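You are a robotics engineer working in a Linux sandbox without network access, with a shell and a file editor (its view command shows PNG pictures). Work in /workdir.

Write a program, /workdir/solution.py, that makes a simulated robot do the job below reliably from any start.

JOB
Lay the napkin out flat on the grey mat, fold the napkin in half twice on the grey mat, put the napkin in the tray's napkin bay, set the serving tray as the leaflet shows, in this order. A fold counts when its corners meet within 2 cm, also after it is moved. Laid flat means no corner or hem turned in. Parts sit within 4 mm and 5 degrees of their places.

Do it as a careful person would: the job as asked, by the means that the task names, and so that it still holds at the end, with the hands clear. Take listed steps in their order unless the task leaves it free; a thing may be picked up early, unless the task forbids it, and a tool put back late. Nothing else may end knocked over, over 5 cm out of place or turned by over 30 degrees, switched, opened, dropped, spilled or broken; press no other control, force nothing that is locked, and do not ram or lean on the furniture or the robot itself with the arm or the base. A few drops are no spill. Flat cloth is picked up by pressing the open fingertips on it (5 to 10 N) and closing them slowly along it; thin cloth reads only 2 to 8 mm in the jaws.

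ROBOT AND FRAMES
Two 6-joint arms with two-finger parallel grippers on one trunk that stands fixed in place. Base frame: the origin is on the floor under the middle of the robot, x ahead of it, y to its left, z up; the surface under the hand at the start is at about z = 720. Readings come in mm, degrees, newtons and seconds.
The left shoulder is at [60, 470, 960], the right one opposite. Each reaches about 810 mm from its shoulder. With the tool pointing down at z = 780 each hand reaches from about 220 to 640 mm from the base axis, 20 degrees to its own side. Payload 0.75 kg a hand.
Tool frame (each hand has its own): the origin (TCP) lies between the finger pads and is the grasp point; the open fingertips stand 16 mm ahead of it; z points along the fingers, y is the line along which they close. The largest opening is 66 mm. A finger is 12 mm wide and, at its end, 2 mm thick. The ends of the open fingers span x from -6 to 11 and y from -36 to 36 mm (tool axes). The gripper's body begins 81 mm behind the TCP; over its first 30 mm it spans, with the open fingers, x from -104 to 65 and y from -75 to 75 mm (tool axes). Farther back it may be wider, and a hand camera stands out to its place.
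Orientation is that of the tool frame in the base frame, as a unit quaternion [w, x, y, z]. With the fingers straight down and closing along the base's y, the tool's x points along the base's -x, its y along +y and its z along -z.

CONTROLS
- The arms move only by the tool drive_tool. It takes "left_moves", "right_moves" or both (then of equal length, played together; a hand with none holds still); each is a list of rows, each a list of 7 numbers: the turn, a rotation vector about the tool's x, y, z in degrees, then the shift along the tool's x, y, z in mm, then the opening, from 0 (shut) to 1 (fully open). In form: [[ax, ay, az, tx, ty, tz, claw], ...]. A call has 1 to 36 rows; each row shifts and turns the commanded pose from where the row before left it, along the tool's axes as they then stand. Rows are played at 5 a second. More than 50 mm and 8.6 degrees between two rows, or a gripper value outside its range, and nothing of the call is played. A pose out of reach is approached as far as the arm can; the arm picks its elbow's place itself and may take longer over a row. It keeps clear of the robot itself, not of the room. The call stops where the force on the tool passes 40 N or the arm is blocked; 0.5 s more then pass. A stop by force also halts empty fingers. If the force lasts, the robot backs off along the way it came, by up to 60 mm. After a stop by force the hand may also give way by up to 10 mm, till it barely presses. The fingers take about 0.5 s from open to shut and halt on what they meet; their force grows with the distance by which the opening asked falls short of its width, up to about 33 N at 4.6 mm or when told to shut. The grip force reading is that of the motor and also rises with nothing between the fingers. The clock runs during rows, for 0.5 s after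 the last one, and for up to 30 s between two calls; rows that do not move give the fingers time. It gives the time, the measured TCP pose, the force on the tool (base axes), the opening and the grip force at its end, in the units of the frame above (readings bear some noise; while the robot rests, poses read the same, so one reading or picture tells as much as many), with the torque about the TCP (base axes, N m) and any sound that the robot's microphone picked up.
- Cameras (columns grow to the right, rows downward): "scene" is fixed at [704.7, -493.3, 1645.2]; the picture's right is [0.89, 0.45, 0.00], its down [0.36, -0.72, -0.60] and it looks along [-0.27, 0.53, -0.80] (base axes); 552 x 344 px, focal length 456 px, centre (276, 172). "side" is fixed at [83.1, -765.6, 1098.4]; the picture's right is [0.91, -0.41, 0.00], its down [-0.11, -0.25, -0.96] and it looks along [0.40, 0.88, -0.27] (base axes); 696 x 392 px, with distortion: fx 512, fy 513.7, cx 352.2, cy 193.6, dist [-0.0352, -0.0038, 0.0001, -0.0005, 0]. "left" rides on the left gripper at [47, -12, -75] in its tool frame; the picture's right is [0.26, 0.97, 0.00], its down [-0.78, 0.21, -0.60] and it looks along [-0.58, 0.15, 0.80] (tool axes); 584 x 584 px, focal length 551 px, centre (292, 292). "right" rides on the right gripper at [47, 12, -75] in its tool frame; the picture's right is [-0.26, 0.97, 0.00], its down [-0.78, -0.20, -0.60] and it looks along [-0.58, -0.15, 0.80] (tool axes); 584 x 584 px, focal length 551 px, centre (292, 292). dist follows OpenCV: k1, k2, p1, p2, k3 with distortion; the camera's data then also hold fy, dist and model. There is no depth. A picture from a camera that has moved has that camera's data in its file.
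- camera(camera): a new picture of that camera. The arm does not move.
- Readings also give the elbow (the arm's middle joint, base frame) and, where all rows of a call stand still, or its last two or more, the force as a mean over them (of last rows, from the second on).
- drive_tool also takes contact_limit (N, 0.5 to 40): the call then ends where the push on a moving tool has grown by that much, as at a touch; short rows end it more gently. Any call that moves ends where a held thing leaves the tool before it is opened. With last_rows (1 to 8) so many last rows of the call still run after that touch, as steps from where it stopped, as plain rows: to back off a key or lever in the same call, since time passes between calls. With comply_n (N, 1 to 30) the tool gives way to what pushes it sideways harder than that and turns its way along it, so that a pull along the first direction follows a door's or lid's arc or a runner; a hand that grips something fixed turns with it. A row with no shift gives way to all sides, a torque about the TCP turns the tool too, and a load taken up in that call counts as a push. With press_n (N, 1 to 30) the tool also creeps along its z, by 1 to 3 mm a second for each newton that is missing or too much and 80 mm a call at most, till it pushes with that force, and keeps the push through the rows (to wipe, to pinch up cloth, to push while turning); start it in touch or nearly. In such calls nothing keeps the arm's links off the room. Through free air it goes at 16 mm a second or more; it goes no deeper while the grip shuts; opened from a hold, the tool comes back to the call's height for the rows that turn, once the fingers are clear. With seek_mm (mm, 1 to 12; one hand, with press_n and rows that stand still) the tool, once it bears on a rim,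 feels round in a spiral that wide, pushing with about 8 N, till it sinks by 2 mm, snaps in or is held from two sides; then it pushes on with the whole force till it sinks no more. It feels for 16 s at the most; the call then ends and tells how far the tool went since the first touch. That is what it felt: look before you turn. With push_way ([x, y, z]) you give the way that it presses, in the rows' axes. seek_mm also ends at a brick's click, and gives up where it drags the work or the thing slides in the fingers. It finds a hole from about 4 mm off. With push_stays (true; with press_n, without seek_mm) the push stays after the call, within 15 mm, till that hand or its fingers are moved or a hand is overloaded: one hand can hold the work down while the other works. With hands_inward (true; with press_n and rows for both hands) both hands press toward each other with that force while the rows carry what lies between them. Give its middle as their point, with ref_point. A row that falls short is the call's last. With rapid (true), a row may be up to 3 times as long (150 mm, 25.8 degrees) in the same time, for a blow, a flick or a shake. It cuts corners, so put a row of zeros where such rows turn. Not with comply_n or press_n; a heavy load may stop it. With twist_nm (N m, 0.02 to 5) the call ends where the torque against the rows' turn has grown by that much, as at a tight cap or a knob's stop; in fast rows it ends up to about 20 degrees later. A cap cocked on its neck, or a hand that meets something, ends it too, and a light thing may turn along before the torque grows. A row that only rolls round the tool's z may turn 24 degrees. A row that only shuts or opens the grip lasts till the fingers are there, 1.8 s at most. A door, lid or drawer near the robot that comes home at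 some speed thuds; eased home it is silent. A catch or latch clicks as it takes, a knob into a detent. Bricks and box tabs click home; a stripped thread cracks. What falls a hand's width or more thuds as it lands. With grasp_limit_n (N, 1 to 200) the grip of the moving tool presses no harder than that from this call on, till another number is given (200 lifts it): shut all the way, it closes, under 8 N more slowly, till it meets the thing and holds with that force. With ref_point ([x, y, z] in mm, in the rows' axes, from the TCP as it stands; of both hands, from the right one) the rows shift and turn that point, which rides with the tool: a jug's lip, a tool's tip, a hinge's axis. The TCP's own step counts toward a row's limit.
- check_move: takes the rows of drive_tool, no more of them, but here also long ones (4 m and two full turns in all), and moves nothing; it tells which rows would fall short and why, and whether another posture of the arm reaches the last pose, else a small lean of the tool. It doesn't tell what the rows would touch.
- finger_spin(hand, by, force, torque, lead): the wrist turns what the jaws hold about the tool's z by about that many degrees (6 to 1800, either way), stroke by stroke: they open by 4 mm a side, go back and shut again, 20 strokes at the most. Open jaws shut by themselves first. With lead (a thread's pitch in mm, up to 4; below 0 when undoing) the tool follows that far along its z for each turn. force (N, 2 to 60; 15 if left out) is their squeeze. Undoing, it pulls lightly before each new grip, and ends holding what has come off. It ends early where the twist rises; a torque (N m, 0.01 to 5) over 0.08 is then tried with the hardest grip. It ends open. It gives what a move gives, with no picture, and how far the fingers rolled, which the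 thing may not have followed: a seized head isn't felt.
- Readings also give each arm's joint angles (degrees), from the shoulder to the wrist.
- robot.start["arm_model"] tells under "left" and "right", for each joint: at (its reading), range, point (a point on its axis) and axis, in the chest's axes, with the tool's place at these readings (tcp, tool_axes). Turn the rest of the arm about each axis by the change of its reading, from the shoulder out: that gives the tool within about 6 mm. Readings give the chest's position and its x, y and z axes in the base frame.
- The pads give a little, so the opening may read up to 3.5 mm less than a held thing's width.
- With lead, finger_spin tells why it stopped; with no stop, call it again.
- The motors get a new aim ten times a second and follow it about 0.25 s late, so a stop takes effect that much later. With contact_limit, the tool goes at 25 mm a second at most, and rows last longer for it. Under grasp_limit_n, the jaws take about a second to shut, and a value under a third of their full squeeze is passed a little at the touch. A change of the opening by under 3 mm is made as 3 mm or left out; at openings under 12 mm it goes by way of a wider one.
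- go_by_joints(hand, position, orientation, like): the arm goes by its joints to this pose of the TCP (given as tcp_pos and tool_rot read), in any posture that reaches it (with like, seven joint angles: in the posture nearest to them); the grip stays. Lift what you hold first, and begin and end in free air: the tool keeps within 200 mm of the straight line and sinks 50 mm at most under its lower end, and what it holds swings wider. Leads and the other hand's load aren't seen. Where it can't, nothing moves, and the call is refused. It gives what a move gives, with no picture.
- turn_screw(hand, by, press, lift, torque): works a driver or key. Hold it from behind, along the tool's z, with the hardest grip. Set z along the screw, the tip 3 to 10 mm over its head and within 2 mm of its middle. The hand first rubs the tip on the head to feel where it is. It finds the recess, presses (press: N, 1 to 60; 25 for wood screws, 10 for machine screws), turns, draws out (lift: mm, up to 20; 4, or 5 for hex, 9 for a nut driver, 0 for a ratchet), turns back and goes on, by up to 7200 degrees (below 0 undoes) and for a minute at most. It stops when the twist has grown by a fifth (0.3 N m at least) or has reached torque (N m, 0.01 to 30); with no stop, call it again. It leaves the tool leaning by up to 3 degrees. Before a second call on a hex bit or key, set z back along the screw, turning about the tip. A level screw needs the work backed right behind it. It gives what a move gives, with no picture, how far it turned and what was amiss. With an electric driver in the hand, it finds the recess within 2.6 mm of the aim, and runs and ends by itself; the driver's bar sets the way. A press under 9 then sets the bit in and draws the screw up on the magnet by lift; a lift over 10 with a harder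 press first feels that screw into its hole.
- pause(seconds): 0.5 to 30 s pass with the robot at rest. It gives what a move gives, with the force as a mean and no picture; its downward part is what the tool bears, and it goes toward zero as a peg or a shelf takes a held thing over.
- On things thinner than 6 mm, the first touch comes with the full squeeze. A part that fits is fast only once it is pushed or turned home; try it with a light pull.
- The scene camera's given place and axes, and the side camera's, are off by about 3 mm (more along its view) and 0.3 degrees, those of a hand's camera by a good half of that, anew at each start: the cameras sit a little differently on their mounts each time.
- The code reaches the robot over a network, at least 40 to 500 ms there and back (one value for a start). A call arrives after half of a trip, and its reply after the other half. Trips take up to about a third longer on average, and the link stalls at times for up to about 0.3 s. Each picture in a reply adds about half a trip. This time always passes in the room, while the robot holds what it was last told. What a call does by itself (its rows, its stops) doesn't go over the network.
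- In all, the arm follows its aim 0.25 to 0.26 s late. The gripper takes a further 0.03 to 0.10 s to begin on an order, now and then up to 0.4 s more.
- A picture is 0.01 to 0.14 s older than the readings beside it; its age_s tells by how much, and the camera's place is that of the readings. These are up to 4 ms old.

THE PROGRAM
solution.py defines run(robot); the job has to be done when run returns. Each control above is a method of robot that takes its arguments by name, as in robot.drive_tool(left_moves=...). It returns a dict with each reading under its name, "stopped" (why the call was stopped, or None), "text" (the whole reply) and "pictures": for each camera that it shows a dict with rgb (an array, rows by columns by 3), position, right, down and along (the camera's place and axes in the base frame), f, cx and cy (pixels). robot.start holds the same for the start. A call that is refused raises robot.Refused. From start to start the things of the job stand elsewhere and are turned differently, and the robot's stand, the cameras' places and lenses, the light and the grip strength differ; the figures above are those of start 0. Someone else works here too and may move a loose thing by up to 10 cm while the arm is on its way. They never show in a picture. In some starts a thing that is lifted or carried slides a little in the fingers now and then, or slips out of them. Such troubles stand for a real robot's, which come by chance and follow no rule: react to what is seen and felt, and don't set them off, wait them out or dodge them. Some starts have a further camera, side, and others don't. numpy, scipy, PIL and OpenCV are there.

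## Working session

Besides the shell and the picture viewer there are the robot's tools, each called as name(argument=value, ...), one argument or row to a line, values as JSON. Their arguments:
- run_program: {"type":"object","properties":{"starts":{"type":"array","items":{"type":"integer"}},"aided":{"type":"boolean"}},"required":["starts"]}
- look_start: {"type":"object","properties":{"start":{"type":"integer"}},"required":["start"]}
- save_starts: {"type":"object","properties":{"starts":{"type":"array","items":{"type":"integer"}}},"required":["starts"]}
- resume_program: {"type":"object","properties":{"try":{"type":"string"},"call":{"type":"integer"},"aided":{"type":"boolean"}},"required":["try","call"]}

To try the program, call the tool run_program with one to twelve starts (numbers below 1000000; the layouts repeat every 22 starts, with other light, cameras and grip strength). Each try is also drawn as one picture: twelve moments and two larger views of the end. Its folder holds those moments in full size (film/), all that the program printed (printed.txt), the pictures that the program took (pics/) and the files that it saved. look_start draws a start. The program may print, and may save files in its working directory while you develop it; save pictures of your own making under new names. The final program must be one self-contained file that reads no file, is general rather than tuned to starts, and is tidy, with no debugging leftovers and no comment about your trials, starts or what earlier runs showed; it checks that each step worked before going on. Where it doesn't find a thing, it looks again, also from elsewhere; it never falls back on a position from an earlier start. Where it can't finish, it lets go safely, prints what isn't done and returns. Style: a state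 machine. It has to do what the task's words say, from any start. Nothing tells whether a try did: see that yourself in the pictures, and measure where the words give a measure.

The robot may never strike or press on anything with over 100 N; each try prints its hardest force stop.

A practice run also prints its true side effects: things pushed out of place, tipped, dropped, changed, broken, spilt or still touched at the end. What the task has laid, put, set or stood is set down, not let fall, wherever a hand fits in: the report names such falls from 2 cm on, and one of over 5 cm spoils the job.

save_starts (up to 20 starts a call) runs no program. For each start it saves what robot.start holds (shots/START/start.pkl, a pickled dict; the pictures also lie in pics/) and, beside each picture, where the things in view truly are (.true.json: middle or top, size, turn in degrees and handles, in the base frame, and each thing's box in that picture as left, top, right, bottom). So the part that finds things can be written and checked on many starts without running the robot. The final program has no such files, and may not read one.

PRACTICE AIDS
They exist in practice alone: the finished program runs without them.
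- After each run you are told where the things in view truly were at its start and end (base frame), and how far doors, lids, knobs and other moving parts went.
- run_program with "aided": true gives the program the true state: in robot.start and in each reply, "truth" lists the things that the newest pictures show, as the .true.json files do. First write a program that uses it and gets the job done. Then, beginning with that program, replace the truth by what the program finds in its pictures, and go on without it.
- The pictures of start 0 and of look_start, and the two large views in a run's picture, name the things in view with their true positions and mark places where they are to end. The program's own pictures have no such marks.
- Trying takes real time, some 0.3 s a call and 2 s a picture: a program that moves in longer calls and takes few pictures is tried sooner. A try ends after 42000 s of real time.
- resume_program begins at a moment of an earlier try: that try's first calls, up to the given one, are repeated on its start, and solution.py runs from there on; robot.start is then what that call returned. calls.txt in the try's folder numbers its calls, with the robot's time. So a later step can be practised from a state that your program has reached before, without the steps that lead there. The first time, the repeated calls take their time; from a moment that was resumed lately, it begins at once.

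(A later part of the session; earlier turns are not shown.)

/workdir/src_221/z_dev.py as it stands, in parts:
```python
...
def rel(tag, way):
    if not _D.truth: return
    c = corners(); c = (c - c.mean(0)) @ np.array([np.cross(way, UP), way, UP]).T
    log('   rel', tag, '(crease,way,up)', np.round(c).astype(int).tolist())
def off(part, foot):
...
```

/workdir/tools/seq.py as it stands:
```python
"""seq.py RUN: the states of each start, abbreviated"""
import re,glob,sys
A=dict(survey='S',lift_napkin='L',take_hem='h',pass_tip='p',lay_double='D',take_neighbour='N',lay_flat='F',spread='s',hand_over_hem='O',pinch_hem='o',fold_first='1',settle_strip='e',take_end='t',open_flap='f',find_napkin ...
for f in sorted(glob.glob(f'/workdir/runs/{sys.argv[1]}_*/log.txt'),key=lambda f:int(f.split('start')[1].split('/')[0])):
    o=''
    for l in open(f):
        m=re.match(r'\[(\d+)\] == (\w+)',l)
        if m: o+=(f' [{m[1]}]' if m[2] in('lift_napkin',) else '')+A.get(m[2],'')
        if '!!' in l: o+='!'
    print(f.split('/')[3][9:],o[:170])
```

run_program(
  starts=[418,422,423,426,430,433,436,437,438,439,398,407],
  aided=true,
)

```text
start 418: the program ran to its end; ended at 1234 s after 661 calls; force stops 0; side effects: table napkin is still touched; picture: runs/225_start418/film.png
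truly, at the start (base frame, mm): napkin middle [333.0, 119.0, 747.0], its own corners [[267.0, 235.0, 727.0], [263.0, 62.0, 727.0], [325.0, 111.0, 797.0], [442.0, 194.0, 727.0]], 21% lying open; grey mat top [468.0, 520.0, 720.0], turned -90.0 degrees; serving tray middle [363.0, 120.0, 730.0], turned -102.0 degrees; oil cruet middle [547.0, -129.0, 767.0], turned -163.0 degrees; yellow stopper middle [545.0, -200.0, 733.0], turned -137.0 degrees; salt pot middle [290.0, -90.0, 743.0], turned 93.0 degrees; blue lid middle [442.0, -227.0, 732.0], turned -61.0 degrees; oregano pot middle [417.0, -126.0, 743.0], turned -5.0 degrees; green lid middle [299.0, -188.0, 732.0], turned -81.0 degrees; pepper pot middle [219.0, -120.0, 743.0], turned 157.0 degrees; black lid middle [228.0, -198.0, 732.0], turned -110.0 degrees; caper jar middle [393.0, -375.0, 753.0], turned -90.0 degrees; olive oil tin middle [262.0, -375.0, 740.0], turned 0.0 degrees; sea salt box middle [483.0, -370.0, 740.0], turned -86.0 degrees; tray leaflet middle [732.0, -8.0, 853.0], turned -90.0 degrees
truly, at the end (base frame, mm): napkin middle [357.0, 20.0, 1219.0], its own corners [[422.0, -9.0, 981.0], [404.0, 39.0, 1145.0], [340.0, 52.0, 1444.0], [398.0, 49.0, 1141.0]], 7% lying open; grey mat top [468.0, 520.0, 720.0], turned -90.0 degrees; serving tray middle [363.0, 120.0, 730.0], turned -102.0 degrees; oil cruet middle [547.0, -129.0, 767.0], turned -163.0 degrees; yellow stopper middle [545.0, -200.0, 733.0], turned -137.0 degrees; salt pot middle [290.0, -90.0, 743.0], turned 93.0 degrees; blue lid middle [442.0, -227.0, 732.0], turned -61.0 degrees; oregano pot middle [417.0, -126.0, 743.0], turned -5.0 degrees; green lid middle [299.0, -188.0, 732.0], turned -81.0 degrees; pepper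 pot middle [219.0, -120.0, 743.0], turned 157.0 degrees; black lid middle [228.0, -198.0, 732.0], turned -110.0 degrees; tray leaflet middle [732.0, -8.0, 853.0], turned -90.0 degrees; sea salt box middle [483.0, -370.0, 740.0], turned -86.0 degrees; caper jar middle [393.0, -375.0, 753.0], turned -90.0 degrees; olive oil tin middle [262.0, -375.0, 740.0], turned 0.0 degrees; shipping label middle [543.0, -495.0, 795.0], turned -90.0 degrees
truly, parts that move: brown carton left bottom flap turns from 90 (shut) to 0 (open) degrees: 0 at the start, 0 to 0 on the way, 0 at the end; brown carton left wall turns from 90 (shut) to 0 (open) degrees: 2 at the start, 2 to 2 on the way, 2 at the end; brown carton left top flap turns from 90 (shut) to 0 (open) degrees: 0 at the start, 0 to 0 on the way, 0 at the end
493 s, check_strip: the corners of the fold lie 33 mm apart
717 s, take_neighbour: two corners were pinched together
1086 s, spread: the napkin does not lie flat
^^^^^^^^^
SystemError: out of real time

start 422: the program ran to its end; ended at 1301 s after 661 calls; force stops 0; side effects: table napkin is still touched; picture: runs/225_start422/film.png
truly, at the start (base frame, mm): napkin middle [427.0, -72.0, 747.0], its own corners [[335.0, 25.0, 727.0], [372.0, -144.0, 727.0], [421.0, -82.0, 797.0], [515.0, 26.0, 727.0]], 21% lying open; grey mat top [568.0, 320.0, 720.0], turned -90.0 degrees; tray's napkin bay top [416.0, -65.0, 726.0], turned -89.0 degrees; serving tray middle [456.0, -64.0, 730.0], turned -89.0 degrees; oil cruet middle [547.0, -326.0, 767.0], turned 22.0 degrees; yellow stopper middle [668.0, -422.0, 733.0], turned 81.0 degrees; salt pot middle [651.0, -261.0, 743.0], turned -116.0 degrees; blue lid middle [530.0, -399.0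, 732.0], turned -116.0 degrees; oregano pot middle [452.0, -319.0, 743.0], turned -77.0 degrees; green lid middle [449.0, -405.0, 732.0], turned 171.0 degrees; pepper pot middle [307.0, -300.0, 743.0], turned -66.0 degrees; black lid middle [337.0, -385.0, 732.0], turned 149.0 degrees; olive oil tin middle [362.0, -575.0, 740.0], turned 0.0 degrees; caper jar middle [493.0, -575.0, 753.0], turned -90.0 degrees; sea salt box middle [583.0, -570.0, 740.0], turned -86.0 degrees
truly, at the end (base frame, mm): napkin middle [372.0, 284.0, 1012.0], its own corners [[409.0, 477.0, 1139.0], [390.0, 335.0, 866.0], [280.0, 108.0, 1002.0], [338.0, 234.0, 930.0]], 17% lying open; grey mat top [568.0, 320.0, 720.0], turned -90.0 degrees; serving tray middle [456.0, -64.0, 730.0], turned -89.0 degrees; oil cruet middle [547.0, -326.0, 767.0], turned 22.0 degrees; yellow stopper middle [668.0, -422.0, 733.0], turned 81.0 degrees; salt pot middle [651.0, -261.0, 743.0], turned -116.0 degrees; blue lid middle [530.0, -399.0, 732.0], turned -116.0 degrees; oregano pot middle [452.0, -319.0, 743.0], turned -77.0 degrees; green lid middle [449.0, -405.0, 732.0], turned 171.0 degrees; pepper pot middle [307.0, -300.0, 743.0], turned -66.0 degrees; black lid middle [337.0, -385.0, 732.0], turned 149.0 degrees
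truly, parts that move: brown carton left wall turns from 90 (shut) to 0 (open) degrees: 2 at the start, 2 to 2 on the way, 2 at the end; brown carton left bottom flap turns from 90 (shut) to 0 (open) degrees: 0 at the start, 0 to 0 on the way, 0 at the end
204 s, take_hem: the fingers missed the hanging napkin
850 s, check_bay: the corners of the fold lie 18 mm apart
1061 s, spread: the napkin does not lie open
^^^^^^^^^
SystemError: out of real time

start 423: the program ran to its end; ended at 1438 s after 709 calls; force stops 0; side effects: none; picture: runs/225_start423/film.png
truly, at the start (base frame, mm): napkin middle [413.0, 162.0, 747.0], its own corners [[318.0, 256.0, 727.0], [360.0, 88.0, 727.0], [408.0, 152.0, 797.0], [498.0, 263.0, 727.0]], 21% lying open; grey mat top [568.0, 520.0, 720.0], turned -90.0 degrees; tray's napkin bay top [402.0, 168.0, 726.0], turned -87.0 degrees; serving tray middle [442.0, 171.0, 730.0], turned -87.0 degrees; oil cruet middle [634.0, -120.0, 767.0], turned 153.0 degrees; yellow stopper middle [432.0, -130.0, 733.0], turned -69.0 degrees; salt pot middle [583.0, -38.0, 743.0], turned 175.0 degrees; blue lid middle [636.0, -201.0, 732.0], turned 127.0 degrees; oregano pot middle [492.0, -119.0, 743.0], turned -176.0 degrees; green lid middle [548.0, -208.0, 732.0], turned 102.0 degrees; pepper pot middle [337.0, -48.0, 743.0], turned -107.0 degrees; black lid middle [348.0, -145.0, 732.0], turned -71.0 degrees; brown carton back bottom flap middle [331.0, -715.0, 731.0], turned to 0.0 degrees (shut 90.0, open 0.0); brown carton back wall middle [418.0, -715.0, 731.0], turned to 178.0 degrees (shut 90.0, open 0.0); brown carton front bottom flap middle [331.0, -575.0, 722.0], turned to 0.0 degrees (shut 90.0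, open 0.0); brown carton left bottom flap middle [335.0, -540.0, 728.0], turned to 0.0 degrees (shut 90.0, open 0.0)
truly, at the end (base frame, mm): napkin middle [416.0, 153.0, 728.0], its own corners [[501.0, 242.0, 728.0], [500.0, 241.0, 727.0], [509.0, 240.0, 732.0], [507.0, 245.0, 728.0]], 26% lying open; grey mat top [568.0, 520.0, 720.0], turned -90.0 degrees; tray's napkin bay top [408.0, 166.0, 726.0], turned -87.0 degrees; serving tray middle [448.0, 168.0, 730.0], turned -87.0 degrees; oil cruet middle [569.0, 271.0, 773.0], turned -147.0 degrees; yellow stopper middle [568.0, 271.0, 823.0], turned -32.0 degrees; salt pot middle [573.0, 205.0, 749.0], turned -148.0 degrees; blue lid middle [573.0, 204.0, 777.0], turned -34.0 degrees; oregano pot middle [574.0, 144.0, 749.0], turned -136.0 degrees; green lid middle [574.0, 145.0, 777.0], turned -66.0 degrees; pepper pot middle [579.0, 78.0, 749.0], turned -84.0 degrees; black lid middle [579.0, 77.0, 777.0], turned -43.0 degrees; olive oil tin middle [362.0, -375.0, 740.0], turned 0.0 degrees; brown carton left bottom flap middle [335.0, -540.0, 728.0], turned to 0.0 degrees (shut 90.0, open 0.0); brown carton left wall middle [418.0, -540.0, 728.0], turned to 2.0 degrees (shut 90.0, open 0.0); caper jar middle [493.0, -375.0, 753.0], turned -90.0 degrees
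truly, parts that move: brown carton back bottom flap turns from 90 (shut) to 0 (open) degrees: 0 at the start, 0 to 0 on the way, 0 at the end; brown carton back wall turns from 90 (shut) to 0 (open) degrees: 178 at the start, 178 to 178 on the way, 178 at the end; brown carton front bottom flap turns from 90 (shut) to 0 (open) degrees: 0 at the start, 0 to 0 on the way, 0 at the end; brown carton left bottom flap turns from 90 (shut) to 0 (open) degrees: 0 at the start, 0 to 0 on the way, 0 at the end; brown carton left wall turns from 90 (shut) to 0 (open) degrees: 2 at the start, 2 to 2 on the way, 2 at the end
150 s, take_neighbour: no neighbouring corner lies bare
928 s, take_part: the oregano pot is not where it was

start 426: the program ran to its end; ended at 1035 s after 627 calls; force stops 0; side effects: none; picture: runs/225_start426/film.png
truly, at the start (base frame, mm): napkin middle [412.0, 164.0, 747.0], its own corners [[314.0, 253.0, 727.0], [363.0, 88.0, 727.0], [407.0, 153.0, 797.0], [493.0, 268.0, 727.0]], 21% lying open; grey mat top [518.0, 570.0, 720.0], turned -90.0 degrees; tray's napkin bay top [401.0, 170.0, 726.0], turned -85.0 degrees; serving tray middle [441.0, 173.0, 730.0], turned -85.0 degrees; oil cruet middle [500.0, -188.0, 767.0], turned -46.0 degrees; yellow stopper middle [632.0, -152.0, 733.0], turned -135.0 degrees; salt pot middle [408.0, -65.0, 743.0], turned 65.0 degrees; blue lid middle [351.0, -159.0, 732.0], turned -94.0 degrees; oregano pot middle [621.0, -63.0, 743.0], turned 3.0 degrees; green lid middle [309.0, -61.0, 732.0], turned -52.0 degrees; pepper pot middle [534.0, -86.0, 743.0], turned 80.0 degrees; black lid middle [277.0, -147.0, 732.0], turned -53.0 degrees; brown carton back wall middle [368.0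, -665.0, 731.0], turned to 178.0 degrees (shut 90.0, open 0.0); brown carton back top flap middle [454.0, -665.0, 731.0], turned to 0.0 degrees (shut 90.0, open 0.0); brown carton front top flap middle [454.0, -525.0, 722.0], turned to 0.0 degrees (shut 90.0, open 0.0); brown carton left wall middle [368.0, -490.0, 728.0], turned to 2.0 degrees (shut 90.0, open 0.0)
truly, at the end (base frame, mm): napkin middle [408.0, 166.0, 728.0], its own corners [[482.0, 264.0, 727.0], [477.0, 264.0, 727.0], [494.0, 257.0, 730.0], [491.0, 265.0, 727.0]], 26% lying open; grey mat top [518.0, 570.0, 720.0], turned -90.0 degrees; tray's napkin bay top [406.0, 167.0, 726.0], turned -84.0 degrees; serving tray middle [445.0, 171.0, 730.0], turned -84.0 degrees; oil cruet middle [562.0, 278.0, 773.0], turned 9.0 degrees; yellow stopper middle [563.0, 277.0, 822.0], turned 104.0 degrees; salt pot middle [567.0, 214.0, 749.0], turned 95.0 degrees; blue lid middle [566.0, 215.0, 777.0], turned -56.0 degrees; oregano pot middle [572.0, 152.0, 749.0], turned 19.0 degrees; green lid middle [571.0, 152.0, 777.0], turned -19.0 degrees; pepper pot middle [579.0, 86.0, 749.0], turned 113.0 degrees; black lid middle [579.0, 86.0, 777.0], turned 22.0 degrees; brown carton left bottom flap middle [285.0, -490.0, 728.0], turned to 0.0 degrees (shut 90.0, open 0.0); olive oil tin middle [312.0, -325.0, 740.0], turned 0.0 degrees; brown carton left wall middle [368.0, -490.0, 728.0], turned to 2.0 degrees (shut 90.0, open 0.0); brown carton front bottom flap middle [281.0, -525.0, 722.0], turned to 0.0 degrees (shut 90.0, open 0.0)
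truly, parts that move: brown carton back wall turns from 90 (shut) to 0 (open) degrees: 178 at the start, 178 to 178 on the way, 178 at the end; brown carton back top flap turns from 90 (shut) to 0 (open) degrees: 0 at the start, 0 to 0 on the way, 0 at the end; brown carton front top flap turns from 90 (shut) to 0 (open) degrees: 0 at the start, 0 to 0 on the way, 0 at the end; brown carton left wall turns from 90 (shut) to 0 (open) degrees: 2 at the start, 2 to 2 on the way, 2 at the end; brown carton left bottom flap turns from 90 (shut) to 0 (open) degrees: 0 at the start, 0 to 0 on the way, 0 at the end; brown carton front bottom flap turns from 90 (shut) to 0 (open) degrees: 0 at the start, 0 to 0 on the way, 0 at the end

start 430: the program ran to its end; ended at 1029 s after 571 calls; force stops 0; side effects: none; picture: runs/225_start430/film.png
truly, at the start (base frame, mm): napkin middle [470.0, -55.0, 747.0], its own corners [[391.0, 53.0, 727.0], [407.0, -119.0, 727.0], [463.0, -64.0, 797.0], [570.0, 32.0, 727.0]], 21% lying open; grey mat top [568.0, 320.0, 720.0], turned -90.0 degrees; tray's napkin bay top [460.0, -47.0, 726.0], turned -96.0 degrees; serving tray middle [500.0, -51.0, 730.0], turned -96.0 degrees; oil cruet middle [653.0, -349.0, 767.0], turned -63.0 degrees; yellow stopper middle [638.0, -283.0, 733.0], turned 119.0 degrees; salt pot middle [502.0, -270.0, 743.0], turned -93.0 degrees; blue lid middle [487.0, -378.0, 732.0], turned 43.0 degrees; oregano pot middle [422.0, -300.0, 743.0], turned -60.0 degrees; green lid middle [396.0, -407.0, 732.0], turned -133.0 degrees; pepper pot middle [310.0, -297.0, 743.0], turned 149.0 degrees; black lid middle [301.0, -384.0, 732.0], turned -100.0 degrees
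truly, at the end (base frame, mm): napkin middle [552.0, 319.0, 722.0], its own corners [[782.0, 435.0, 735.0], [655.0, 100.0, 733.0], [315.0, 208.0, 721.0], [470.0, 512.0, 721.0]], 96% lying open; grey mat top [568.0, 320.0, 720.0], turned -90.0 degrees; tray's napkin bay top [459.0, -47.0, 726.0], turned -96.0 degrees; serving tray middle [499.0, -51.0, 730.0], turned -96.0 degrees; oil cruet middle [653.0, -349.0, 767.0], turned -63.0 degrees; yellow stopper middle [638.0, -283.0, 733.0], turned 119.0 degrees; salt pot middle [502.0, -270.0, 743.0], turned -93.0 degrees; blue lid middle [487.0, -378.0, 732.0], turned 43.0 degrees; oregano pot middle [422.0, -300.0, 743.0], turned -60.0 degrees; green lid middle [396.0, -407.0, 732.0], turned -133.0 degrees; pepper pot middle [310.0, -297.0, 743.0], turned 149.0 degrees; black lid middle [301.0, -384.0, 732.0], turned -100.0 degrees; olive oil tin middle [362.0, -575.0, 740.0], turned 0.0 degrees
truly, parts that move: brown carton left bottom flap turns from 90 (shut) to 0 (open) degrees: 0 at the start, 0 to 0 on the way, 0 at the end
118 s, take_neighbour: no neighbouring corner lies bare
217 s, take_neighbour: no neighbouring corner lies bare
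292 s, take_neighbour: no neighbouring corner lies bare
373 s, take_neighbour: no neighbouring corner lies bare
452 s, take_neighbour: no neighbouring corner lies bare
528 s, take_neighbour: no neighbouring corner lies bare
800 s, take_neighbour: no neighbouring corner lies bare
879 s, take_neighbour: no neighbouring corner lies bare
^^^^^^^^^
SystemError: out of real time

start 433: the program ran to its end; ended at 1291 s after 716 calls; force stops 0; side effects: table napkin is still touched; picture: runs/225_start433/film.png
truly, at the start (base frame, mm): napkin middle [463.0, 75.0, 747.0], its own corners [[397.0, 191.0, 727.0], [392.0, 18.0, 727.0], [455.0, 67.0, 797.0], [572.0, 149.0, 727.0]], 21% lying open; grey mat top [568.0, 420.0, 720.0], turned -90.0 degrees; serving tray middle [493.0, 75.0, 730.0], turned -103.0 degrees; oil cruet middle [620.0, -204.0, 767.0], turned -150.0 degrees; yellow stopper middle [626.0, -287.0, 733.0], turned -177.0 degrees; salt pot middle [481.0, -202.0, 743.0], turned -73.0 degrees; blue lid middle [538.0, -285.0, 732.0], turned -99.0 degrees; oregano pot middle [548.0, -218.0, 743.0], turned -94.0 degrees; green lid middle [388.0, -306.0, 732.0], turned -72.0 degrees; pepper pot middle [312.0, -167.0, 743.0], turned 160.0 degrees; black lid middle [389.0, -220.0, 732.0], turned -132.0 degrees
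truly, at the end (base frame, mm): napkin middle [554.0, 414.0, 722.0], its own corners [[780.0, 545.0, 721.0], [672.0, 197.0, 733.0], [327.0, 293.0, 722.0], [447.0, 592.0, 723.0]], 95% lying open; grey mat top [568.0, 420.0, 720.0], turned -90.0 degrees; tray's napkin bay top [453.0, 85.0, 726.0], turned -103.0 degrees; serving tray middle [492.0, 76.0, 730.0], turned -103.0 degrees; oil cruet middle [620.0, -204.0, 767.0], turned -150.0 degrees; yellow stopper middle [626.0, -287.0, 733.0], turned -177.0 degrees; salt pot middle [481.0, -202.0, 743.0], turned -73.0 degrees; blue lid middle [538.0, -285.0, 732.0], turned -99.0 degrees; oregano pot middle [548.0, -218.0, 743.0], turned -94.0 degrees; green lid middle [388.0, -306.0, 732.0], turned -72.0 degrees; pepper pot middle [312.0, -167.0, 743.0], turned 160.0 degrees; black lid middle [389.0, -220.0, 732.0], turned -132.0 degrees; folded t-shirt middle [471.0, 849.0, 751.0], turned -89.0 degrees; folded t-shirt middle [468.0, 852.0, 730.0], turned -91.0 degrees; olive oil tin middle [362.0, -475.0, 740.0], turned 0.0 degrees; caper jar middle [493.0, -475.0, 753.0], turned -90.0 degrees
truly, parts that move: brown carton left bottom flap turns from 90 (shut) to 0 (open) degrees: 0 at the start, 0 to 0 on the way, 0 at the end; brown carton left wall turns from 90 (shut) to 0 (open) degrees: 2 at the start, 2 to 2 on the way, 2 at the end; brown carton left top flap turns from 90 (shut) to 0 (open) degrees: 0 at the start, 0 to 0 on the way, 0 at the end
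700 s, check_bay: the corners of the fold lie 25 mm apart
935 s, spread: the napkin does not lie flat
1135 s, take_neighbour: two corners were pinched together
^^^^^^^^^
SystemError: out of real time

start 436: the program ran to its end; ended at 1207 s after 765 calls; force stops 0; side effects: none; picture: runs/225_start436/film.png
truly, at the start (base frame, mm): napkin middle [352.0, 164.0, 747.0], its own corners [[247.0, 246.0, 727.0], [307.0, 85.0, 727.0], [347.0, 153.0, 797.0], [425.0, 273.0, 727.0]], 21% lying open; grey mat top [468.0, 520.0, 720.0], turned -90.0 degrees; serving tray middle [379.0, 176.0, 730.0], turned -81.0 degrees; oil cruet middle [503.0, -117.0, 767.0], turned -167.0 degrees; yellow stopper middle [572.0, -83.0, 733.0], turned -58.0 degrees; salt pot middle [423.0, -111.0, 743.0], turned 78.0 degrees; blue lid middle [464.0, -202.0, 732.0], turned -100.0 degrees; oregano pot middle [335.0, -60.0, 743.0], turned 7.0 degrees; green lid middle [235.0, -243.0, 732.0], turned 81.0 degrees; pepper pot middle [321.0, -173.0, 743.0], turned -131.0 degrees; black lid middle [209.0, -98.0, 732.0], turned -131.0 degrees; olive oil tin middle [262.0, -375.0, 740.0], turned 0.0 degrees
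truly, at the end (base frame, mm): napkin middle [341.0, 173.0, 729.0], its own corners [[406.0, 281.0, 728.0], [397.0, 275.0, 726.0], [417.0, 276.0, 734.0], [413.0, 282.0, 728.0]], 26% lying open; grey mat top [468.0, 520.0, 720.0], turned -90.0 degrees; tray's napkin bay top [341.0, 169.0, 726.0], turned -81.0 degrees; serving tray middle [381.0, 176.0, 730.0], turned -81.0 degrees; oil cruet middle [491.0, 290.0, 773.0], turned -101.0 degrees; yellow stopper middle [487.0, 294.0, 832.0], turned 83.0 degrees; salt pot middle [501.0, 226.0, 749.0], turned 105.0 degrees; blue lid middle [502.0, 226.0, 777.0], turned -37.0 degrees; oregano pot middle [510.0, 164.0, 749.0], turned 35.0 degrees; green lid middle [509.0, 164.0, 777.0], turned 124.0 degrees; pepper pot middle [518.0, 101.0, 749.0], turned -124.0 degrees; black lid middle [518.0, 101.0, 777.0], turned -120.0 degrees; olive oil tin middle [262.0, -375.0, 740.0], turned 0.0 degrees; caper jar middle [393.0, -375.0, 753.0], turned -90.0 degrees; brown carton left wall middle [318.0, -540.0, 728.0], turned to 2.0 degrees (shut 90.0, open 0.0); brown carton left bottom flap middle [236.0, -540.0, 728.0], turned to 0.0 degrees (shut 90.0, open 0.0)
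truly, parts that move: brown carton left bottom flap turns from 90 (shut) to 0 (open) degrees: 0 at the start, 0 to 0 on the way, 0 at the end; brown carton left wall turns from 90 (shut) to 0 (open) degrees: 2 at the start, 2 to 2 on the way, 2 at the end; brown carton front bottom flap turns from 90 (shut) to 0 (open) degrees: 0 at the start, 0 to 0 on the way, 0 at the end; brown carton left top flap turns from 90 (shut) to 0 (open) degrees: 0 at the start, 0 to 0 on the way, 0 at the end
268 s, mark_hem: the fingers did not get hold of the cloth
1080 s, take_part: the fingers did not get the yellow stopper
1145 s, check_part: the yellow stopper does not sit in its place

start 437: the program ran to its end; ended at 1417 s after 812 calls; force stops 0; side effects: table napkin is still touched; picture: runs/225_start437/film.png
truly, at the start (base frame, mm): napkin middle [420.0, 146.0, 747.0], its own corners [[342.0, 254.0, 727.0], [356.0, 82.0, 727.0], [413.0, 137.0, 797.0], [521.0, 231.0, 727.0]], 21% lying open; grey mat top [568.0, 520.0, 720.0], turned -90.0 degrees; serving tray middle [450.0, 150.0, 730.0], turned -96.0 degrees; oil cruet middle [643.0, -55.0, 767.0], turned 118.0 degrees; yellow stopper middle [480.0, -199.0, 733.0], turned 96.0 degrees; salt pot middle [551.0, -116.0, 743.0], turned -176.0 degrees; blue lid middle [619.0, -153.0, 732.0], turned 159.0 degrees; oregano pot middle [432.0, -135.0, 743.0], turned -17.0 degrees; green lid middle [403.0, -212.0, 732.0], turned -81.0 degrees; pepper pot middle [362.0, -96.0, 743.0], turned -104.0 degrees; black lid middle [310.0, -164.0, 732.0], turned 85.0 degrees; olive oil tin middle [362.0, -375.0, 740.0], turned 0.0 degrees; caper jar middle [493.0, -375.0, 753.0], turned -90.0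 degrees
truly, at the end (base frame, mm): napkin middle [512.0, 269.0, 780.0], its own corners [[485.0, 90.0, 776.0], [477.0, 118.0, 766.0], [701.0, 372.0, 737.0], [373.0, 421.0, 723.0]], 47% lying open; grey mat top [568.0, 520.0, 720.0], turned -90.0 degrees; tray's napkin bay top [410.0, 154.0, 726.0], turned -96.0 degrees; serving tray middle [450.0, 150.0, 730.0], turned -96.0 degrees; oil cruet middle [643.0, -55.0, 767.0], turned 118.0 degrees; yellow stopper middle [480.0, -199.0, 733.0], turned 96.0 degrees; salt pot middle [551.0, -116.0, 743.0], turned -176.0 degrees; blue lid middle [619.0, -153.0, 732.0], turned 159.0 degrees; oregano pot middle [432.0, -135.0, 743.0], turned -17.0 degrees; green lid middle [403.0, -212.0, 732.0], turned -81.0 degrees; pepper pot middle [362.0, -96.0, 743.0], turned -104.0 degrees; black lid middle [310.0, -164.0, 732.0], turned 85.0 degrees; tray leaflet middle [813.0, -26.0, 853.0], turned -91.0 degrees
truly, parts that move: brown carton left bottom flap turns from 90 (shut) to 0 (open) degrees: 0 at the start, 0 to 0 on the way, 0 at the end; brown carton left wall turns from 90 (shut) to 0 (open) degrees: 2 at the start, 2 to 2 on the way, 2 at the end; brown carton left top flap turns from 90 (shut) to 0 (open) degrees: 0 at the start, 0 to 0 on the way, 0 at the end; brown carton front bottom flap turns from 90 (shut) to 0 (open) degrees: 0 at the start, 0 to 0 on the way, 0 at the end; brown carton back wall turns from 90 (shut) to 0 (open) degrees: 178 at the start, 178 to 178 on the way, 178 at the end
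470 s, take_end: the fingers did not get hold of the cloth
530 s, take_end: the fingers did not get hold of the cloth
588 s, take_end: the fingers did not get hold of the cloth
724 s, stow: the fingers did not get hold of the cloth
763 s, open_flap: the fingers did not get hold of the cloth
902 s, check_bay: the corners of the fold lie 54 mm apart
^^^^^^^^^
SystemError: out of real time

start 438: the program ran to its end; ended at 1204 s after 639 calls; force stops 0; side effects: table napkin is still touched; picture: runs/225_start438/film.png
truly, at the start (base frame, mm): napkin middle [404.0, -15.0, 747.0], its own corners [[333.0, 99.0, 727.0], [335.0, -74.0, 727.0], [396.0, -23.0, 797.0], [510.0, 64.0, 727.0]], 21% lying open; grey mat top [518.0, 370.0, 720.0], turned -90.0 degrees; tray's napkin bay top [394.0, -6.0, 726.0], turned -100.0 degrees; serving tray middle [433.0, -13.0, 730.0], turned -100.0 degrees; oil cruet middle [426.0, -248.0, 767.0], turned -7.0 degrees; yellow stopper middle [625.0, -300.0, 733.0], turned 105.0 degrees; salt pot middle [519.0, -291.0, 743.0], turned 32.0 degrees; blue lid middle [432.0, -356.0, 732.0], turned 149.0 degrees; oregano pot middle [358.0, -301.0, 743.0], turned -98.0 degrees; green lid middle [347.0, -398.0, 732.0], turned -32.0 degrees; pepper pot middle [303.0, -215.0, 743.0], turned -87.0 degrees; black lid middle [252.0, -328.0, 732.0], turned -83.0 degrees; caper jar middle [443.0, -525.0, 753.0], turned -90.0 degrees; olive oil tin middle [312.0, -525.0, 740.0], turned 0.0 degrees; sea salt box middle [533.0, -520.0, 740.0], turned -86.0 degrees
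truly, at the end (base frame, mm): napkin middle [523.0, 374.0, 722.0], its own corners [[754.0, 487.0, 722.0], [625.0, 136.0, 721.0], [278.0, 275.0, 728.0], [435.0, 613.0, 721.0]], 96% lying open; grey mat top [518.0, 370.0, 720.0], turned -90.0 degrees; tray's napkin bay top [394.0, -6.0, 726.0], turned -100.0 degrees; serving tray middle [433.0, -13.0, 730.0], turned -100.0 degrees; oil cruet middle [426.0, -248.0, 767.0], turned -7.0 degrees; yellow stopper middle [625.0, -300.0, 733.0], turned 105.0 degrees; salt pot middle [519.0, -291.0, 743.0], turned 32.0 degrees; blue lid middle [432.0, -356.0, 732.0], turned 149.0 degrees; oregano pot middle [358.0, -301.0, 743.0], turned -98.0 degrees; green lid middle [347.0, -398.0, 732.0], turned -32.0 degrees; pepper pot middle [303.0, -215.0, 743.0], turned -87.0 degrees; black lid middle [252.0, -328.0, 732.0], turned -83.0 degrees; folded t-shirt middle [421.0, 799.0, 751.0], turned -89.0 degrees; folded t-shirt middle [418.0, 803.0, 730.0], turned -91.0 degrees; laundry tub middle [763.0, 816.0, 762.0], turned -91.0 degrees; purple t-shirt middle [772.0, 826.0, 759.0], its own corners (two of the hem, then the upper outer ends) [[692.0, 832.0, 726.0], [768.0, 848.0, 725.0], [787.0, 727.0, 725.0], [713.0, 900.0, 727.0]], the middle of its top edge [863.0, 771.0, 726.0], 17% lying open
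truly, parts that move: brown carton left bottom flap turns from 90 (shut) to 0 (open) degrees: 0 at the start, 0 to 0 on the way, 0 at the end
181 s, spread: the napkin does not lie open
354 s, take_neighbour: no neighbouring corner lies bare
917 s, check_bay: the corners of the fold lie 23 mm apart
^^^^^^^^^
SystemError: out of real time

start 439: the program ran to its end; ended at 1465 s after 902 calls; force stops 0; side effects: none; picture: runs/225_start439/film.png
truly, at the start (base frame, mm): napkin middle [411.0, 82.0, 747.0], its own corners [[316.0, 176.0, 727.0], [357.0, 8.0, 727.0], [405.0, 71.0, 797.0], [496.0, 182.0, 727.0]], 21% lying open; grey mat top [568.0, 420.0, 720.0], turned -90.0 degrees; serving tray middle [439.0, 90.0, 730.0], turned -87.0 degrees; oil cruet middle [624.0, -165.0, 767.0], turned -102.0 degrees; yellow stopper middle [579.0, -228.0, 733.0], turned 127.0 degrees; salt pot middle [520.0, -147.0, 743.0], turned -159.0 degrees; blue lid middle [642.0, -306.0, 732.0], turned 81.0 degrees; oregano pot middle [516.0, -268.0, 743.0], turned -64.0 degrees; green lid middle [440.0, -265.0, 732.0], turned -95.0 degrees; pepper pot middle [308.0, -151.0, 743.0], turned -56.0 degrees; black lid middle [314.0, -263.0, 732.0], turned -53.0 degrees; olive oil tin middle [362.0, -475.0, 740.0], turned 0.0 degrees
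truly, at the end (base frame, mm): napkin middle [401.0, 80.0, 729.0], its own corners [[475.0, 183.0, 732.0], [477.0, 178.0, 727.0], [476.0, 174.0, 735.0], [475.0, 186.0, 734.0]], 26% lying open; grey mat top [568.0, 420.0, 720.0], turned -90.0 degrees; tray's napkin bay top [400.0, 87.0, 726.0], turned -87.0 degrees; serving tray middle [440.0, 90.0, 730.0], turned -87.0 degrees; oil cruet middle [561.0, 191.0, 773.0], turned -51.0 degrees; yellow stopper middle [579.0, -228.0, 733.0], turned 127.0 degrees; salt pot middle [564.0, 128.0, 749.0], turned -125.0 degrees; blue lid middle [564.0, 128.0, 777.0], turned -103.0 degrees; oregano pot middle [565.0, 68.0, 754.0], turned -23.0 degrees; green lid middle [273.0, -121.0, 732.0], turned -104.0 degrees; pepper pot middle [569.0, 0.0, 749.0], turned -29.0 degrees; black lid middle [314.0, -263.0, 732.0], turned -53.0 degrees; olive oil tin middle [362.0, -475.0, 740.0], turned 0.0 degrees; caper jar middle [493.0, -475.0, 753.0], turned -90.0 degrees; brown carton left wall middle [418.0, -640.0, 728.0], turned to 2.0 degrees (shut 90.0, open 0.0); brown carton middle [418.0, -675.0, 722.0], turned -90.0 degrees
truly, parts that move: brown carton left wall turns from 90 (shut) to 0 (open) degrees: 2 at the start, 2 to 2 on the way, 2 at the end; brown carton left bottom flap turns from 90 (shut) to 0 (open) degrees: 0 at the start, 0 to 0 on the way, 0 at the end; brown carton left top flap turns from 90 (shut) to 0 (open) degrees: 0 at the start, 0 to 0 on the way, 0 at the end; brown carton front bottom flap turns from 90 (shut) to 0 (open) degrees: 0 at the start, 0 to 0 on the way, 0 at the end
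460 s, fold_second: only one layer of the strip was taken
613 s, stow: the fingers did not get hold of the cloth
1072 s, aim_at_seat: the place for the green lid is not where it was
1114 s, aim_at_seat: the place for the green lid is not where it was
1156 s, aim_at_seat: the place for the green lid is not where it was
1199 s, aim_at_seat: the place for the green lid is not where it was
1242 s, aim_at_seat: the place for the green lid is not where it was
1284 s, aim_at_seat: the place for the green lid is not where it was
1326 s, aim_at_seat: the place for the green lid is not where it was
1369 s, aim_at_seat: the place for the green lid is not where it was
1411 s, aim_at_seat: the place for the green lid is not where it was
1454 s, aim_at_seat: the place for the green lid is not where it was
Not done: the oregano pot is not in its place.
Not done: the green lid is not in its place.
Not done: the black lid is not in its place.
Not done: the yellow stopper is not in its place.

start 398: the program ran to its end; ended at 1425 s after 711 calls; force stops 0; side effects: table napkin is still touched; picture: runs/225_start398/film.png
truly, at the start (base frame, mm): napkin middle [377.0, 9.0, 747.0], its own corners [[279.0, 99.0, 727.0], [327.0, -67.0, 727.0], [372.0, -1.0, 797.0], [459.0, 113.0, 727.0]], 21% lying open; grey mat top [518.0, 370.0, 720.0], turned -90.0 degrees; tray's napkin bay top [365.0, 15.0, 726.0], turned -85.0 degrees; serving tray middle [405.0, 19.0, 730.0], turned -85.0 degrees; oil cruet middle [614.0, -340.0, 767.0], turned 10.0 degrees; yellow stopper middle [484.0, -372.0, 733.0], turned -84.0 degrees; salt pot middle [437.0, -308.0, 743.0], turned -108.0 degrees; blue lid middle [602.0, -227.0, 732.0], turned 139.0 degrees; oregano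 pot middle [411.0, -233.0, 743.0], turned -101.0 degrees; green lid middle [367.0, -326.0, 732.0], turned -93.0 degrees; pepper pot middle [277.0, -239.0, 743.0], turned -108.0 degrees; black lid middle [281.0, -336.0, 732.0], turned 110.0 degrees; caper jar middle [443.0, -525.0, 753.0], turned -90.0 degrees; olive oil tin middle [312.0, -525.0, 740.0], turned 0.0 degrees; sea salt box middle [533.0, -520.0, 740.0], turned -86.0 degrees; shipping label middle [593.0, -645.0, 795.0], turned -90.0 degrees
truly, at the end (base frame, mm): napkin middle [337.0, -121.0, 1339.0], its own corners [[380.0, -108.0, 1103.0], [379.0, -176.0, 1242.0], [309.0, -132.0, 1539.0], [334.0, -86.0, 1279.0]], 9% lying open; grey mat top [518.0, 370.0, 720.0], turned -90.0 degrees; tray's napkin bay top [365.0, 12.0, 726.0], turned -85.0 degrees; serving tray middle [405.0, 16.0, 730.0], turned -85.0 degrees; oil cruet middle [614.0, -340.0, 767.0], turned 10.0 degrees; yellow stopper middle [484.0, -372.0, 733.0], turned -84.0 degrees; salt pot middle [437.0, -308.0, 743.0], turned -108.0 degrees; blue lid middle [602.0, -227.0, 732.0], turned 139.0 degrees; oregano pot middle [411.0, -233.0, 743.0], turned -101.0 degrees; green lid middle [367.0, -326.0, 732.0], turned -93.0 degrees; pepper pot middle [277.0, -239.0, 743.0], turned -108.0 degrees; black lid middle [281.0, -336.0, 732.0], turned 110.0 degrees
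truly, parts that move: brown carton left top flap turns from 90 (shut) to 0 (open) degrees: 0 at the start, 0 to 0 on the way, 0 at the end; brown carton left bottom flap turns from 90 (shut) to 0 (open) degrees: 0 at the start, 0 to 0 on the way, 0 at the end
138 s, take_neighbour: no neighbouring corner lies bare
895 s, check_bay: the corners of the fold lie 26 mm apart
1209 s, spread: the napkin does not lie flat
1409 s, take_neighbour: no neighbouring corner lies bare
^^^^^^^^^
SystemError: out of real time

start 407: the program ran to its end; ended at 1347 s after 760 calls; force stops 0; side effects: table napkin is still touched; picture: runs/225_start407/film.png
truly, at the start (base frame, mm): napkin middle [454.0, 46.0, 747.0], its own corners [[362.0, 143.0, 727.0], [399.0, -26.0, 727.0], [448.0, 36.0, 797.0], [542.0, 145.0, 727.0]], 21% lying open; grey mat top [568.0, 420.0, 720.0], turned -90.0 degrees; serving tray middle [483.0, 54.0, 730.0], turned -89.0 degrees; oil cruet middle [561.0, -192.0, 767.0], turned -93.0 degrees; yellow stopper middle [673.0, -303.0, 733.0], turned -124.0 degrees; salt pot middle [477.0, -245.0, 743.0], turned -82.0 degrees; blue lid middle [478.0, -318.0, 732.0], turned 104.0 degrees; oregano pot middle [471.0, -167.0, 743.0], turned -83.0 degrees; green lid middle [338.0, -212.0, 732.0], turned -68.0 degrees; pepper pot middle [560.0, -287.0, 743.0], turned -101.0 degrees; black lid middle [368.0, -304.0, 732.0], turned -111.0 degrees
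truly, at the end (base frame, mm): napkin middle [358.0, 341.0, 974.0], its own corners [[390.0, 380.0, 801.0], [402.0, 518.0, 1144.0], [349.0, 359.0, 830.0], [275.0, 134.0, 1014.0]], 23% lying open; grey mat top [568.0, 420.0, 720.0], turned -90.0 degrees; tray's napkin bay top [445.0, 50.0, 726.0], turned -88.0 degrees; serving tray middle [485.0, 52.0, 730.0], turned -88.0 degrees; oil cruet middle [561.0, -192.0, 767.0], turned -93.0 degrees; yellow stopper middle [673.0, -303.0, 733.0], turned -124.0 degrees; salt pot middle [477.0, -245.0, 743.0], turned -82.0 degrees; blue lid middle [478.0, -318.0, 732.0], turned 104.0 degrees; oregano pot middle [471.0, -167.0, 743.0], turned -83.0 degrees; green lid middle [338.0, -212.0, 732.0], turned -68.0 degrees; pepper pot middle [560.0, -287.0, 743.0], turned -101.0 degrees; black lid middle [368.0, -304.0, 732.0], turned -111.0 degrees
truly, parts that move: brown carton left bottom flap turns from 90 (shut) to 0 (open) degrees: 0 at the start, 0 to 0 on the way, 0 at the end; brown carton left wall turns from 90 (shut) to 0 (open) degrees: 2 at the start, 2 to 2 on the way, 2 at the end; brown carton left top flap turns from 90 (shut) to 0 (open) degrees: 0 at the start, 0 to 0 on the way, 0 at the end; brown carton front bottom flap turns from 90 (shut) to 0 (open) degrees: 0 at the start, 0 to 0 on the way, 0 at the end
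647 s, check_bay: the corners of the fold lie 30 mm apart
1181 s, check_square: the corners of the fold lie 36 mm apart
^^^^^^^^^
SystemError: out of real time
```

```bash
cd /workdir; cd tools; python3 seq.py 225 | cut -c1-200; cd ..; for d in runs/225_*; do echo "## ${d##*start}"; grep -hE "ridge|rel (strip|end)|   strip |GAP|loop|scoop w|beyond" $d/log.txt | grep -v "ridge 0.0" | sed -E 's/\(crease,way,up\)//; s/ +/ /g; s/^\[[0-9]+\] //; s/, /,/g; s/\. / /g; s/\.\]/]/g; s/\[ /[/g' | tr '\n' '|' | cut -c1-1100; echo; done
```

```text
398 S [29]LhDN!hphDNFsmOo1evt2cfcWBB! [459]LhDNFs! [618]LhphphDN!h
407 S [29]LhDNFsmOo1evt2cfcWBB! [373]LhDNFsmOo1evt2cfc! [679]LhphphD
418 S [29]LhphphDNFsmOo1ev! [276]LhphphDN!hphDNFs! [588]Lhphph
422 S [29]Lhphph!hDNFsmOo1evt2cfcWBB! [450]LhphphDNFs! [552]LhphphDNhD
423 S [29]LhDN!hphDNFsmOo1evt2cfcWBP+!P+++++++C
426 S [29]LhDNFsmOo1evt2cfcWBBBP++++++++C
430 S [29]LhDN!hphDN!hphDN!hphDN!hphDN!hphDN!hph! [314]LhphphDNhDN!hphDN!hphDNFs
433 S [29]LhDNFsmOo1evt2cfcWBB! [417]LhDNFs! [541]LhphphDN!hphDNFs
436 S [29]LhDNFsm!smOo1evt2cfcWBBP+++++++!P+!P^C
437 S [29]LhDNFsmOo1evt!evt!evt!evt2cW!cf!cfcWBB! [525]LhphphphphDNFsmOo
438 S [29]LhDNFs! [93]LhphphDN!hphDNFsmOo1evt2cfcWBBB! [487]LhDNFsm
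439 S [29]LhDNFsmOo1evt2!evt2cfcW!cWBP+++++!P!P!P!P!P!P!P!P!P!P!
## 398
line 0.3 ridge 26.6|rel strip [[3,180,5],[-4,-189,-2],[2,-185,-2],[0,194,-2]]|strip right 185 [6 0] 0.96|strip left 181 [0 10] 0.96|scoop w 2.2|rel end [[0,-9,-5],[-9,8,-5],[15,-3,16],[-5,4,-5]]|rel end [[0,-9,2],[-4,6,-4],[8,0,8],[-4,3,-4]]|loop 10.5|beyond [9.9 -0.2] right [0 6] left [10 0]|GAP 24 true 18 bare [16 1] hid [0 6] sizes [201 192] fit 0.95|scoop w 2.5|rel end [[0,-12,-2],[-3,13,6],[9,-2,-2],[-5,1,-2]]|rel end [[0,-13,-1],[-4,13,6],[9,-2,-3],[-4,2,-3]]|GAP 26 true 26 bare [17 0] hid [0 6] sizes [201 194] fit 0.97|

## 407
line -0.1 ridge 16.2|rel strip [[4,202,0],[3,174,0],[-21,-200,0],[14,-176,2]]|strip right 191 [0 8.8] 0.97|strip left 183 [0 0] 0.95|scoop w 1.9|rel end [[-3,11,-4],[-1,-16,-4],[-15,9,14],[18,-3,-4]]|rel end [[-4,10,-1],[-3,-17,-1],[-10,12,2],[17,-4,-1]]|loop 13.0|beyond [6.2 -7.9] right [8.8 -9.6] left [0 0]|GAP 25 true 31 bare [0 24] hid [6.2 0 ] sizes [191 198] fit 0.97|scoop w 8.7|rel end [[-3,11,-4],[-1,-17,-4],[-10,9,0],[14,-3,8]]|rel end [[-4,10,-1],[-3,-18,-1],[-11,10,2],[17,-3,1]]|GAP 30 true 30 bare [1 24] hid [6.2 0 ] sizes [194 202] fit 0.86|line 1.2 ridge 32.2|rel strip [[-5,-193,4],[4,-182,-2],[1,192,0],[0,183,-2]]|strip right 185 [0 10] 0.96|strip left 186 [0 0] 0.97|scoop w 2.1|rel end [[-1,7,3],[3,8,1],[-1,-2,-1],[-1,-12,-2]]|rel end [[-7,5,3],[-4,6,-1],[6,0,-1],[5,-11,-2]]|loop 10.0|beyond [-24.1 -11.9] right [10 0] left [0 -0.7]|GAP 36 true 20 bare [30 10] hid [4 0.7] sizes [188 185] fit 0.92|

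## 418
line -3.9 ridge 21.3|rel strip [[0,200,0],[9,170,0],[-16,-198,0],[7,-171,0]]|strip right 176 [0.2 33.2] 0.92|

## 422
line -1.0 ridge 15.4|rel strip [[6,188,0],[-6,176,0],[0,-187,-8],[0,-177,6]]|strip right 182 [0 3] 0.96|strip left 180 [0 0] 0.93|scoop w 2.0|rel end [[1,3,-1],[-2,-3,-3],[-1,-4,7],[2,4,-4]]|rel end [[7,4,-1],[5,-2,-2],[-6,-6,5],[-6,4,-3]]|loop 10.0|beyond [-3.8 -18.7] right [3 0] left [0 0]|GAP 15 true 16 bare [10 11] hid [0 0] sizes [191 185] fit 0.95|scoop w 2.3|rel end [[4,5,1],[2,4,-1],[1,-13,-1],[-7,5,1]]|rel end [[5,6,0],[1,4,-1],[1,-14,3],[-6,5,-1]]|GAP 18 true 21 bare [18 1] hid [0 0] sizes [191 187] fit 0.95|

## 423
line -0.9 ridge 31.9|rel strip [[-1,188,3],[0,186,-2],[-1,-189,-2],[1,-185,2]]|strip right 182 [0 6] 0.96|strip left 182 [0 0] 0.96|scoop w 2.0|rel end [[-8,-4,-2],[-7,-7,-2],[6,3,7],[9,8,-2]]|rel end [[-4,-3,-1],[-3,-7,-1],[4,2,4],[2,8,-1]]|loop 11.0|beyond [0.4 6 ] right [6 0] left [0 0]|GAP 7 true 15 bare [4 0] hid [0.4 6 ] sizes [191 190] fit 0.97|scoop w 2.4|rel end [[-3,-1,-1],[-4,-1,-2],[4,-2,3],[3,4,-1]]|GAP 7 true 9 bare [4 0] hid [0.4 6 ] sizes [190 190] fit 0.97|

## 426
line -5.1 ridge 3.0|rel strip [[-2,188,-1],[-8,185,-1],[5,-190,-1],[5,-182,4]]|strip right 182 [1 6] 0.96|strip left 183 [0 0] 0.96|scoop w 2.0|rel end [[-6,-1,0],[-13,-2,0],[8,-2,2],[10,4,0]]|rel end [[-4,-1,-1],[-10,-2,-1],[8,-1,2],[6,4,-1]]|loop 12.5|beyond [-3.7 4.2] right [6 0] left [0 0]|GAP 7 true 18 bare [5 0] hid [0 4.2] sizes [189 190] fit 0.97|scoop w 2.3|rel end [[-4,2,-1],[-9,2,-1],[7,-6,2],[5,2,-1]]|rel end [[-4,2,-1],[-9,2,-1],[8,-6,2],[5,2,-1]]|rel end [[-4,2,-1],[-9,2,-1],[8,-6,2],[5,2,-1]]|GAP 9 true 18 bare [6 0] hid [0 4.2] sizes [187 193] fit 0.97|

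## 430

## 433
line -0.8 ridge 42.3|rel strip [[1,189,-1],[0,186,-1],[-2,-190,-1],[2,-185,3]]|strip right 185 [0 7] 0.97|strip left 186 [0 0] 0.96|scoop w 2.0|rel end [[3,0,-2],[3,-4,-2],[-6,-2,4],[0,6,1]]|rel end [[3,1,-1],[3,-4,-1],[-4,-2,4],[-1,6,-1]]|loop 4.0|beyond [2.1 -11.5] right [7 0] left [0 -0.1]|GAP 10 true 10 bare [5 7] hid [2.1 0.1] sizes [189 182] fit 0.97|scoop w 2.5|rel end [[0,5,-1],[-4,6,-1],[6,-18,3],[-2,7,0]]|rel end [[0,4,-2],[-3,5,-2],[6,-17,4],[-2,8,0]]|GAP 25 true 26 bare [21 0] hid [2.1 0.1] sizes [192 193] fit 0.96|

## 436
line -1.9 ridge 34.9|rel strip [[8,190,1],[-10,183,-2],[-1,-189,-2],[3,-184,4]]|strip right 188 [0 7] 0.96|strip left 189 [0 0] 0.97|scoop w 1.8|rel end [[1,2,-2],[-17,-4,-2],[7,-1,4],[8,4,-2]]|rel end [[-2,3,-2],[-11,-5,-2],[7,-3,5],[5,4,-2]]|loop 7.0|beyond [9.3 -19.7] right [7 -3.6] left [0 -6.3]|GAP 11 true 19 bare [7 0] hid [1 0] sizes [194 189] fit 0.97|scoop w 2.2|rel end [[-2,3,-1],[-12,-1,-3],[8,-4,5],[5,2,-2]]|rel end [[-2,3,-1],[-12,-1,-3],[8,-4,5],[5,2,-1]]|GAP 9 true 21 bare [5 0] hid [1 0] sizes [193 189] fit 0.97|

## 437
line -0.0 ridge 10.6|rel strip [[4,186,-1],[-9,188,-1],[1,-186,-1],[5,-188,4]]|strip right 181 [0 2] 0.95|strip left 180 [0 0] 0.95|scoop w 1.5|rel strip [[4,183,0],[-8,186,0],[1,-184,0],[3,-185,1]]|strip right 182 [0 0] 0.96|strip left 181 [0 0] 0.95|scoop w 1.5|rel strip [[3,183,0],[-8,186,0],[2,-184,0],[3,-186,1]]|strip right 179 [0 1] 0.95|strip left 182 [0 0] 0.95|scoop w 1.5|rel strip [[4,183,0],[-7,185,0],[2,-183,0],[2,-185,1]]|strip right 179 [0 0] 0.94|strip left 182 [0 0] 0.95|scoop w 1.9|rel end [[2,0,-1],[-8,1,-1],[4,-9,1],[1,8,0]]|loop -30.0|beyond [0.7 -2.9] right [0 0] left [0 0]|GAP 18 true 17 bare [15 0] hid [0 0] sizes [185 191] fit 0.85|scoop w 1.5|rel end [[2,2,0],[-9,4,0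],[7,-12,1],[1,7,0]]|rel end [[2,2,0],[-9,4,0],[6,-12,1],[0,7,0]]|rel end [[0,1,0],[-8,3,0],[7,-12,1],[1,7,0]]|loop 10.0|GAP 16 true 21 bare [16 0] hid [0 0] sizes [190 189] fit 0.92|scoop w 2.2|rel end [[-1,5,0],[-10,10,0],[11,-21,1],[0,6,0]]|rel end [[-1,5,0],[-9,10,0],[10,-21,0],[0,6,0]]|GAP 54 true 36 bare [1 24] hid [0 0] sizes [194 197] fit 0.72|line -5.6 ridge 27.2| body.pinch(left,spot,R,m

## 438
line -2.4 ridge 17.0|rel strip [[-5,-190,2],[2,180,0],[2,192,0],[0,-182,0]]|strip right 187 [0 7] 0.96|strip left 189 [0 0] 0.96|scoop w 2.1|rel end [[-1,4,2],[-2,-13,-1],[0,-2,-1],[3,10,1]]|rel end [[-6,3,2],[4,-11,-2],[7,-1,-2],[-5,9,1]]|loop 5.0|beyond [-1 -15.3] right [7 -1.8] left [0 -5.9]|GAP 20 true 22 bare [8 12] hid [1 5.9] sizes [194 190] fit 0.93|scoop w 2.3|rel end [[-3,-10,1],[3,4,-2],[4,2,-1],[-5,4,1]]|rel end [[-3,-9,1],[4,3,-2],[4,2,-1],[-5,4,1]]|rel end [[-4,-8,1],[5,3,-2],[4,1,-1],[-5,4,1]]|GAP 23 true 14 bare [17 9.2] hid [1 5.9] sizes [188 191] fit 0.91|

## 439
line -2.0 ridge 15.4|rel strip [[1,190,4],[3,183,-2],[-4,-190,-2],[0,-183,0]]|strip right 184 [0 7.2] 0.95|strip left 186 [0 0] 0.96|scoop w 1.6|rel strip [[0,188,5],[2,182,-3],[-2,-186,-3],[0,-184,0]]|strip right 180 [0 2] 0.96|strip left 186 [0 0] 0.96|scoop w 2.0|rel end [[-1,3,0],[2,-5,-6],[-4,-2,4],[2,4,1]]|rel end [[1,1,1],[3,-5,-5],[-4,-2,2],[1,5,2]]|loop 7.0|beyond [1 -16.2] right [2 0] left [0 0]|GAP 10 true 12 bare [8 6] hid [0 0] sizes [192 184] fit 0.98|scoop w 2.0|rel end [[1,1,1],[2,-5,-5],[-4,-2,3],[1,5,2]]|loop 3.0|GAP 10 true 12 bare [8 6] hid [0 0] sizes [189 182] fit 0.98|scoop w 6.1|rel end [[0,3,0],[1,-3,-5],[-1,-6,3],[0,6,2]]|GAP 11 true 12 bare [11 1] hid [0 0] sizes [192 186] fit 0.97|
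```

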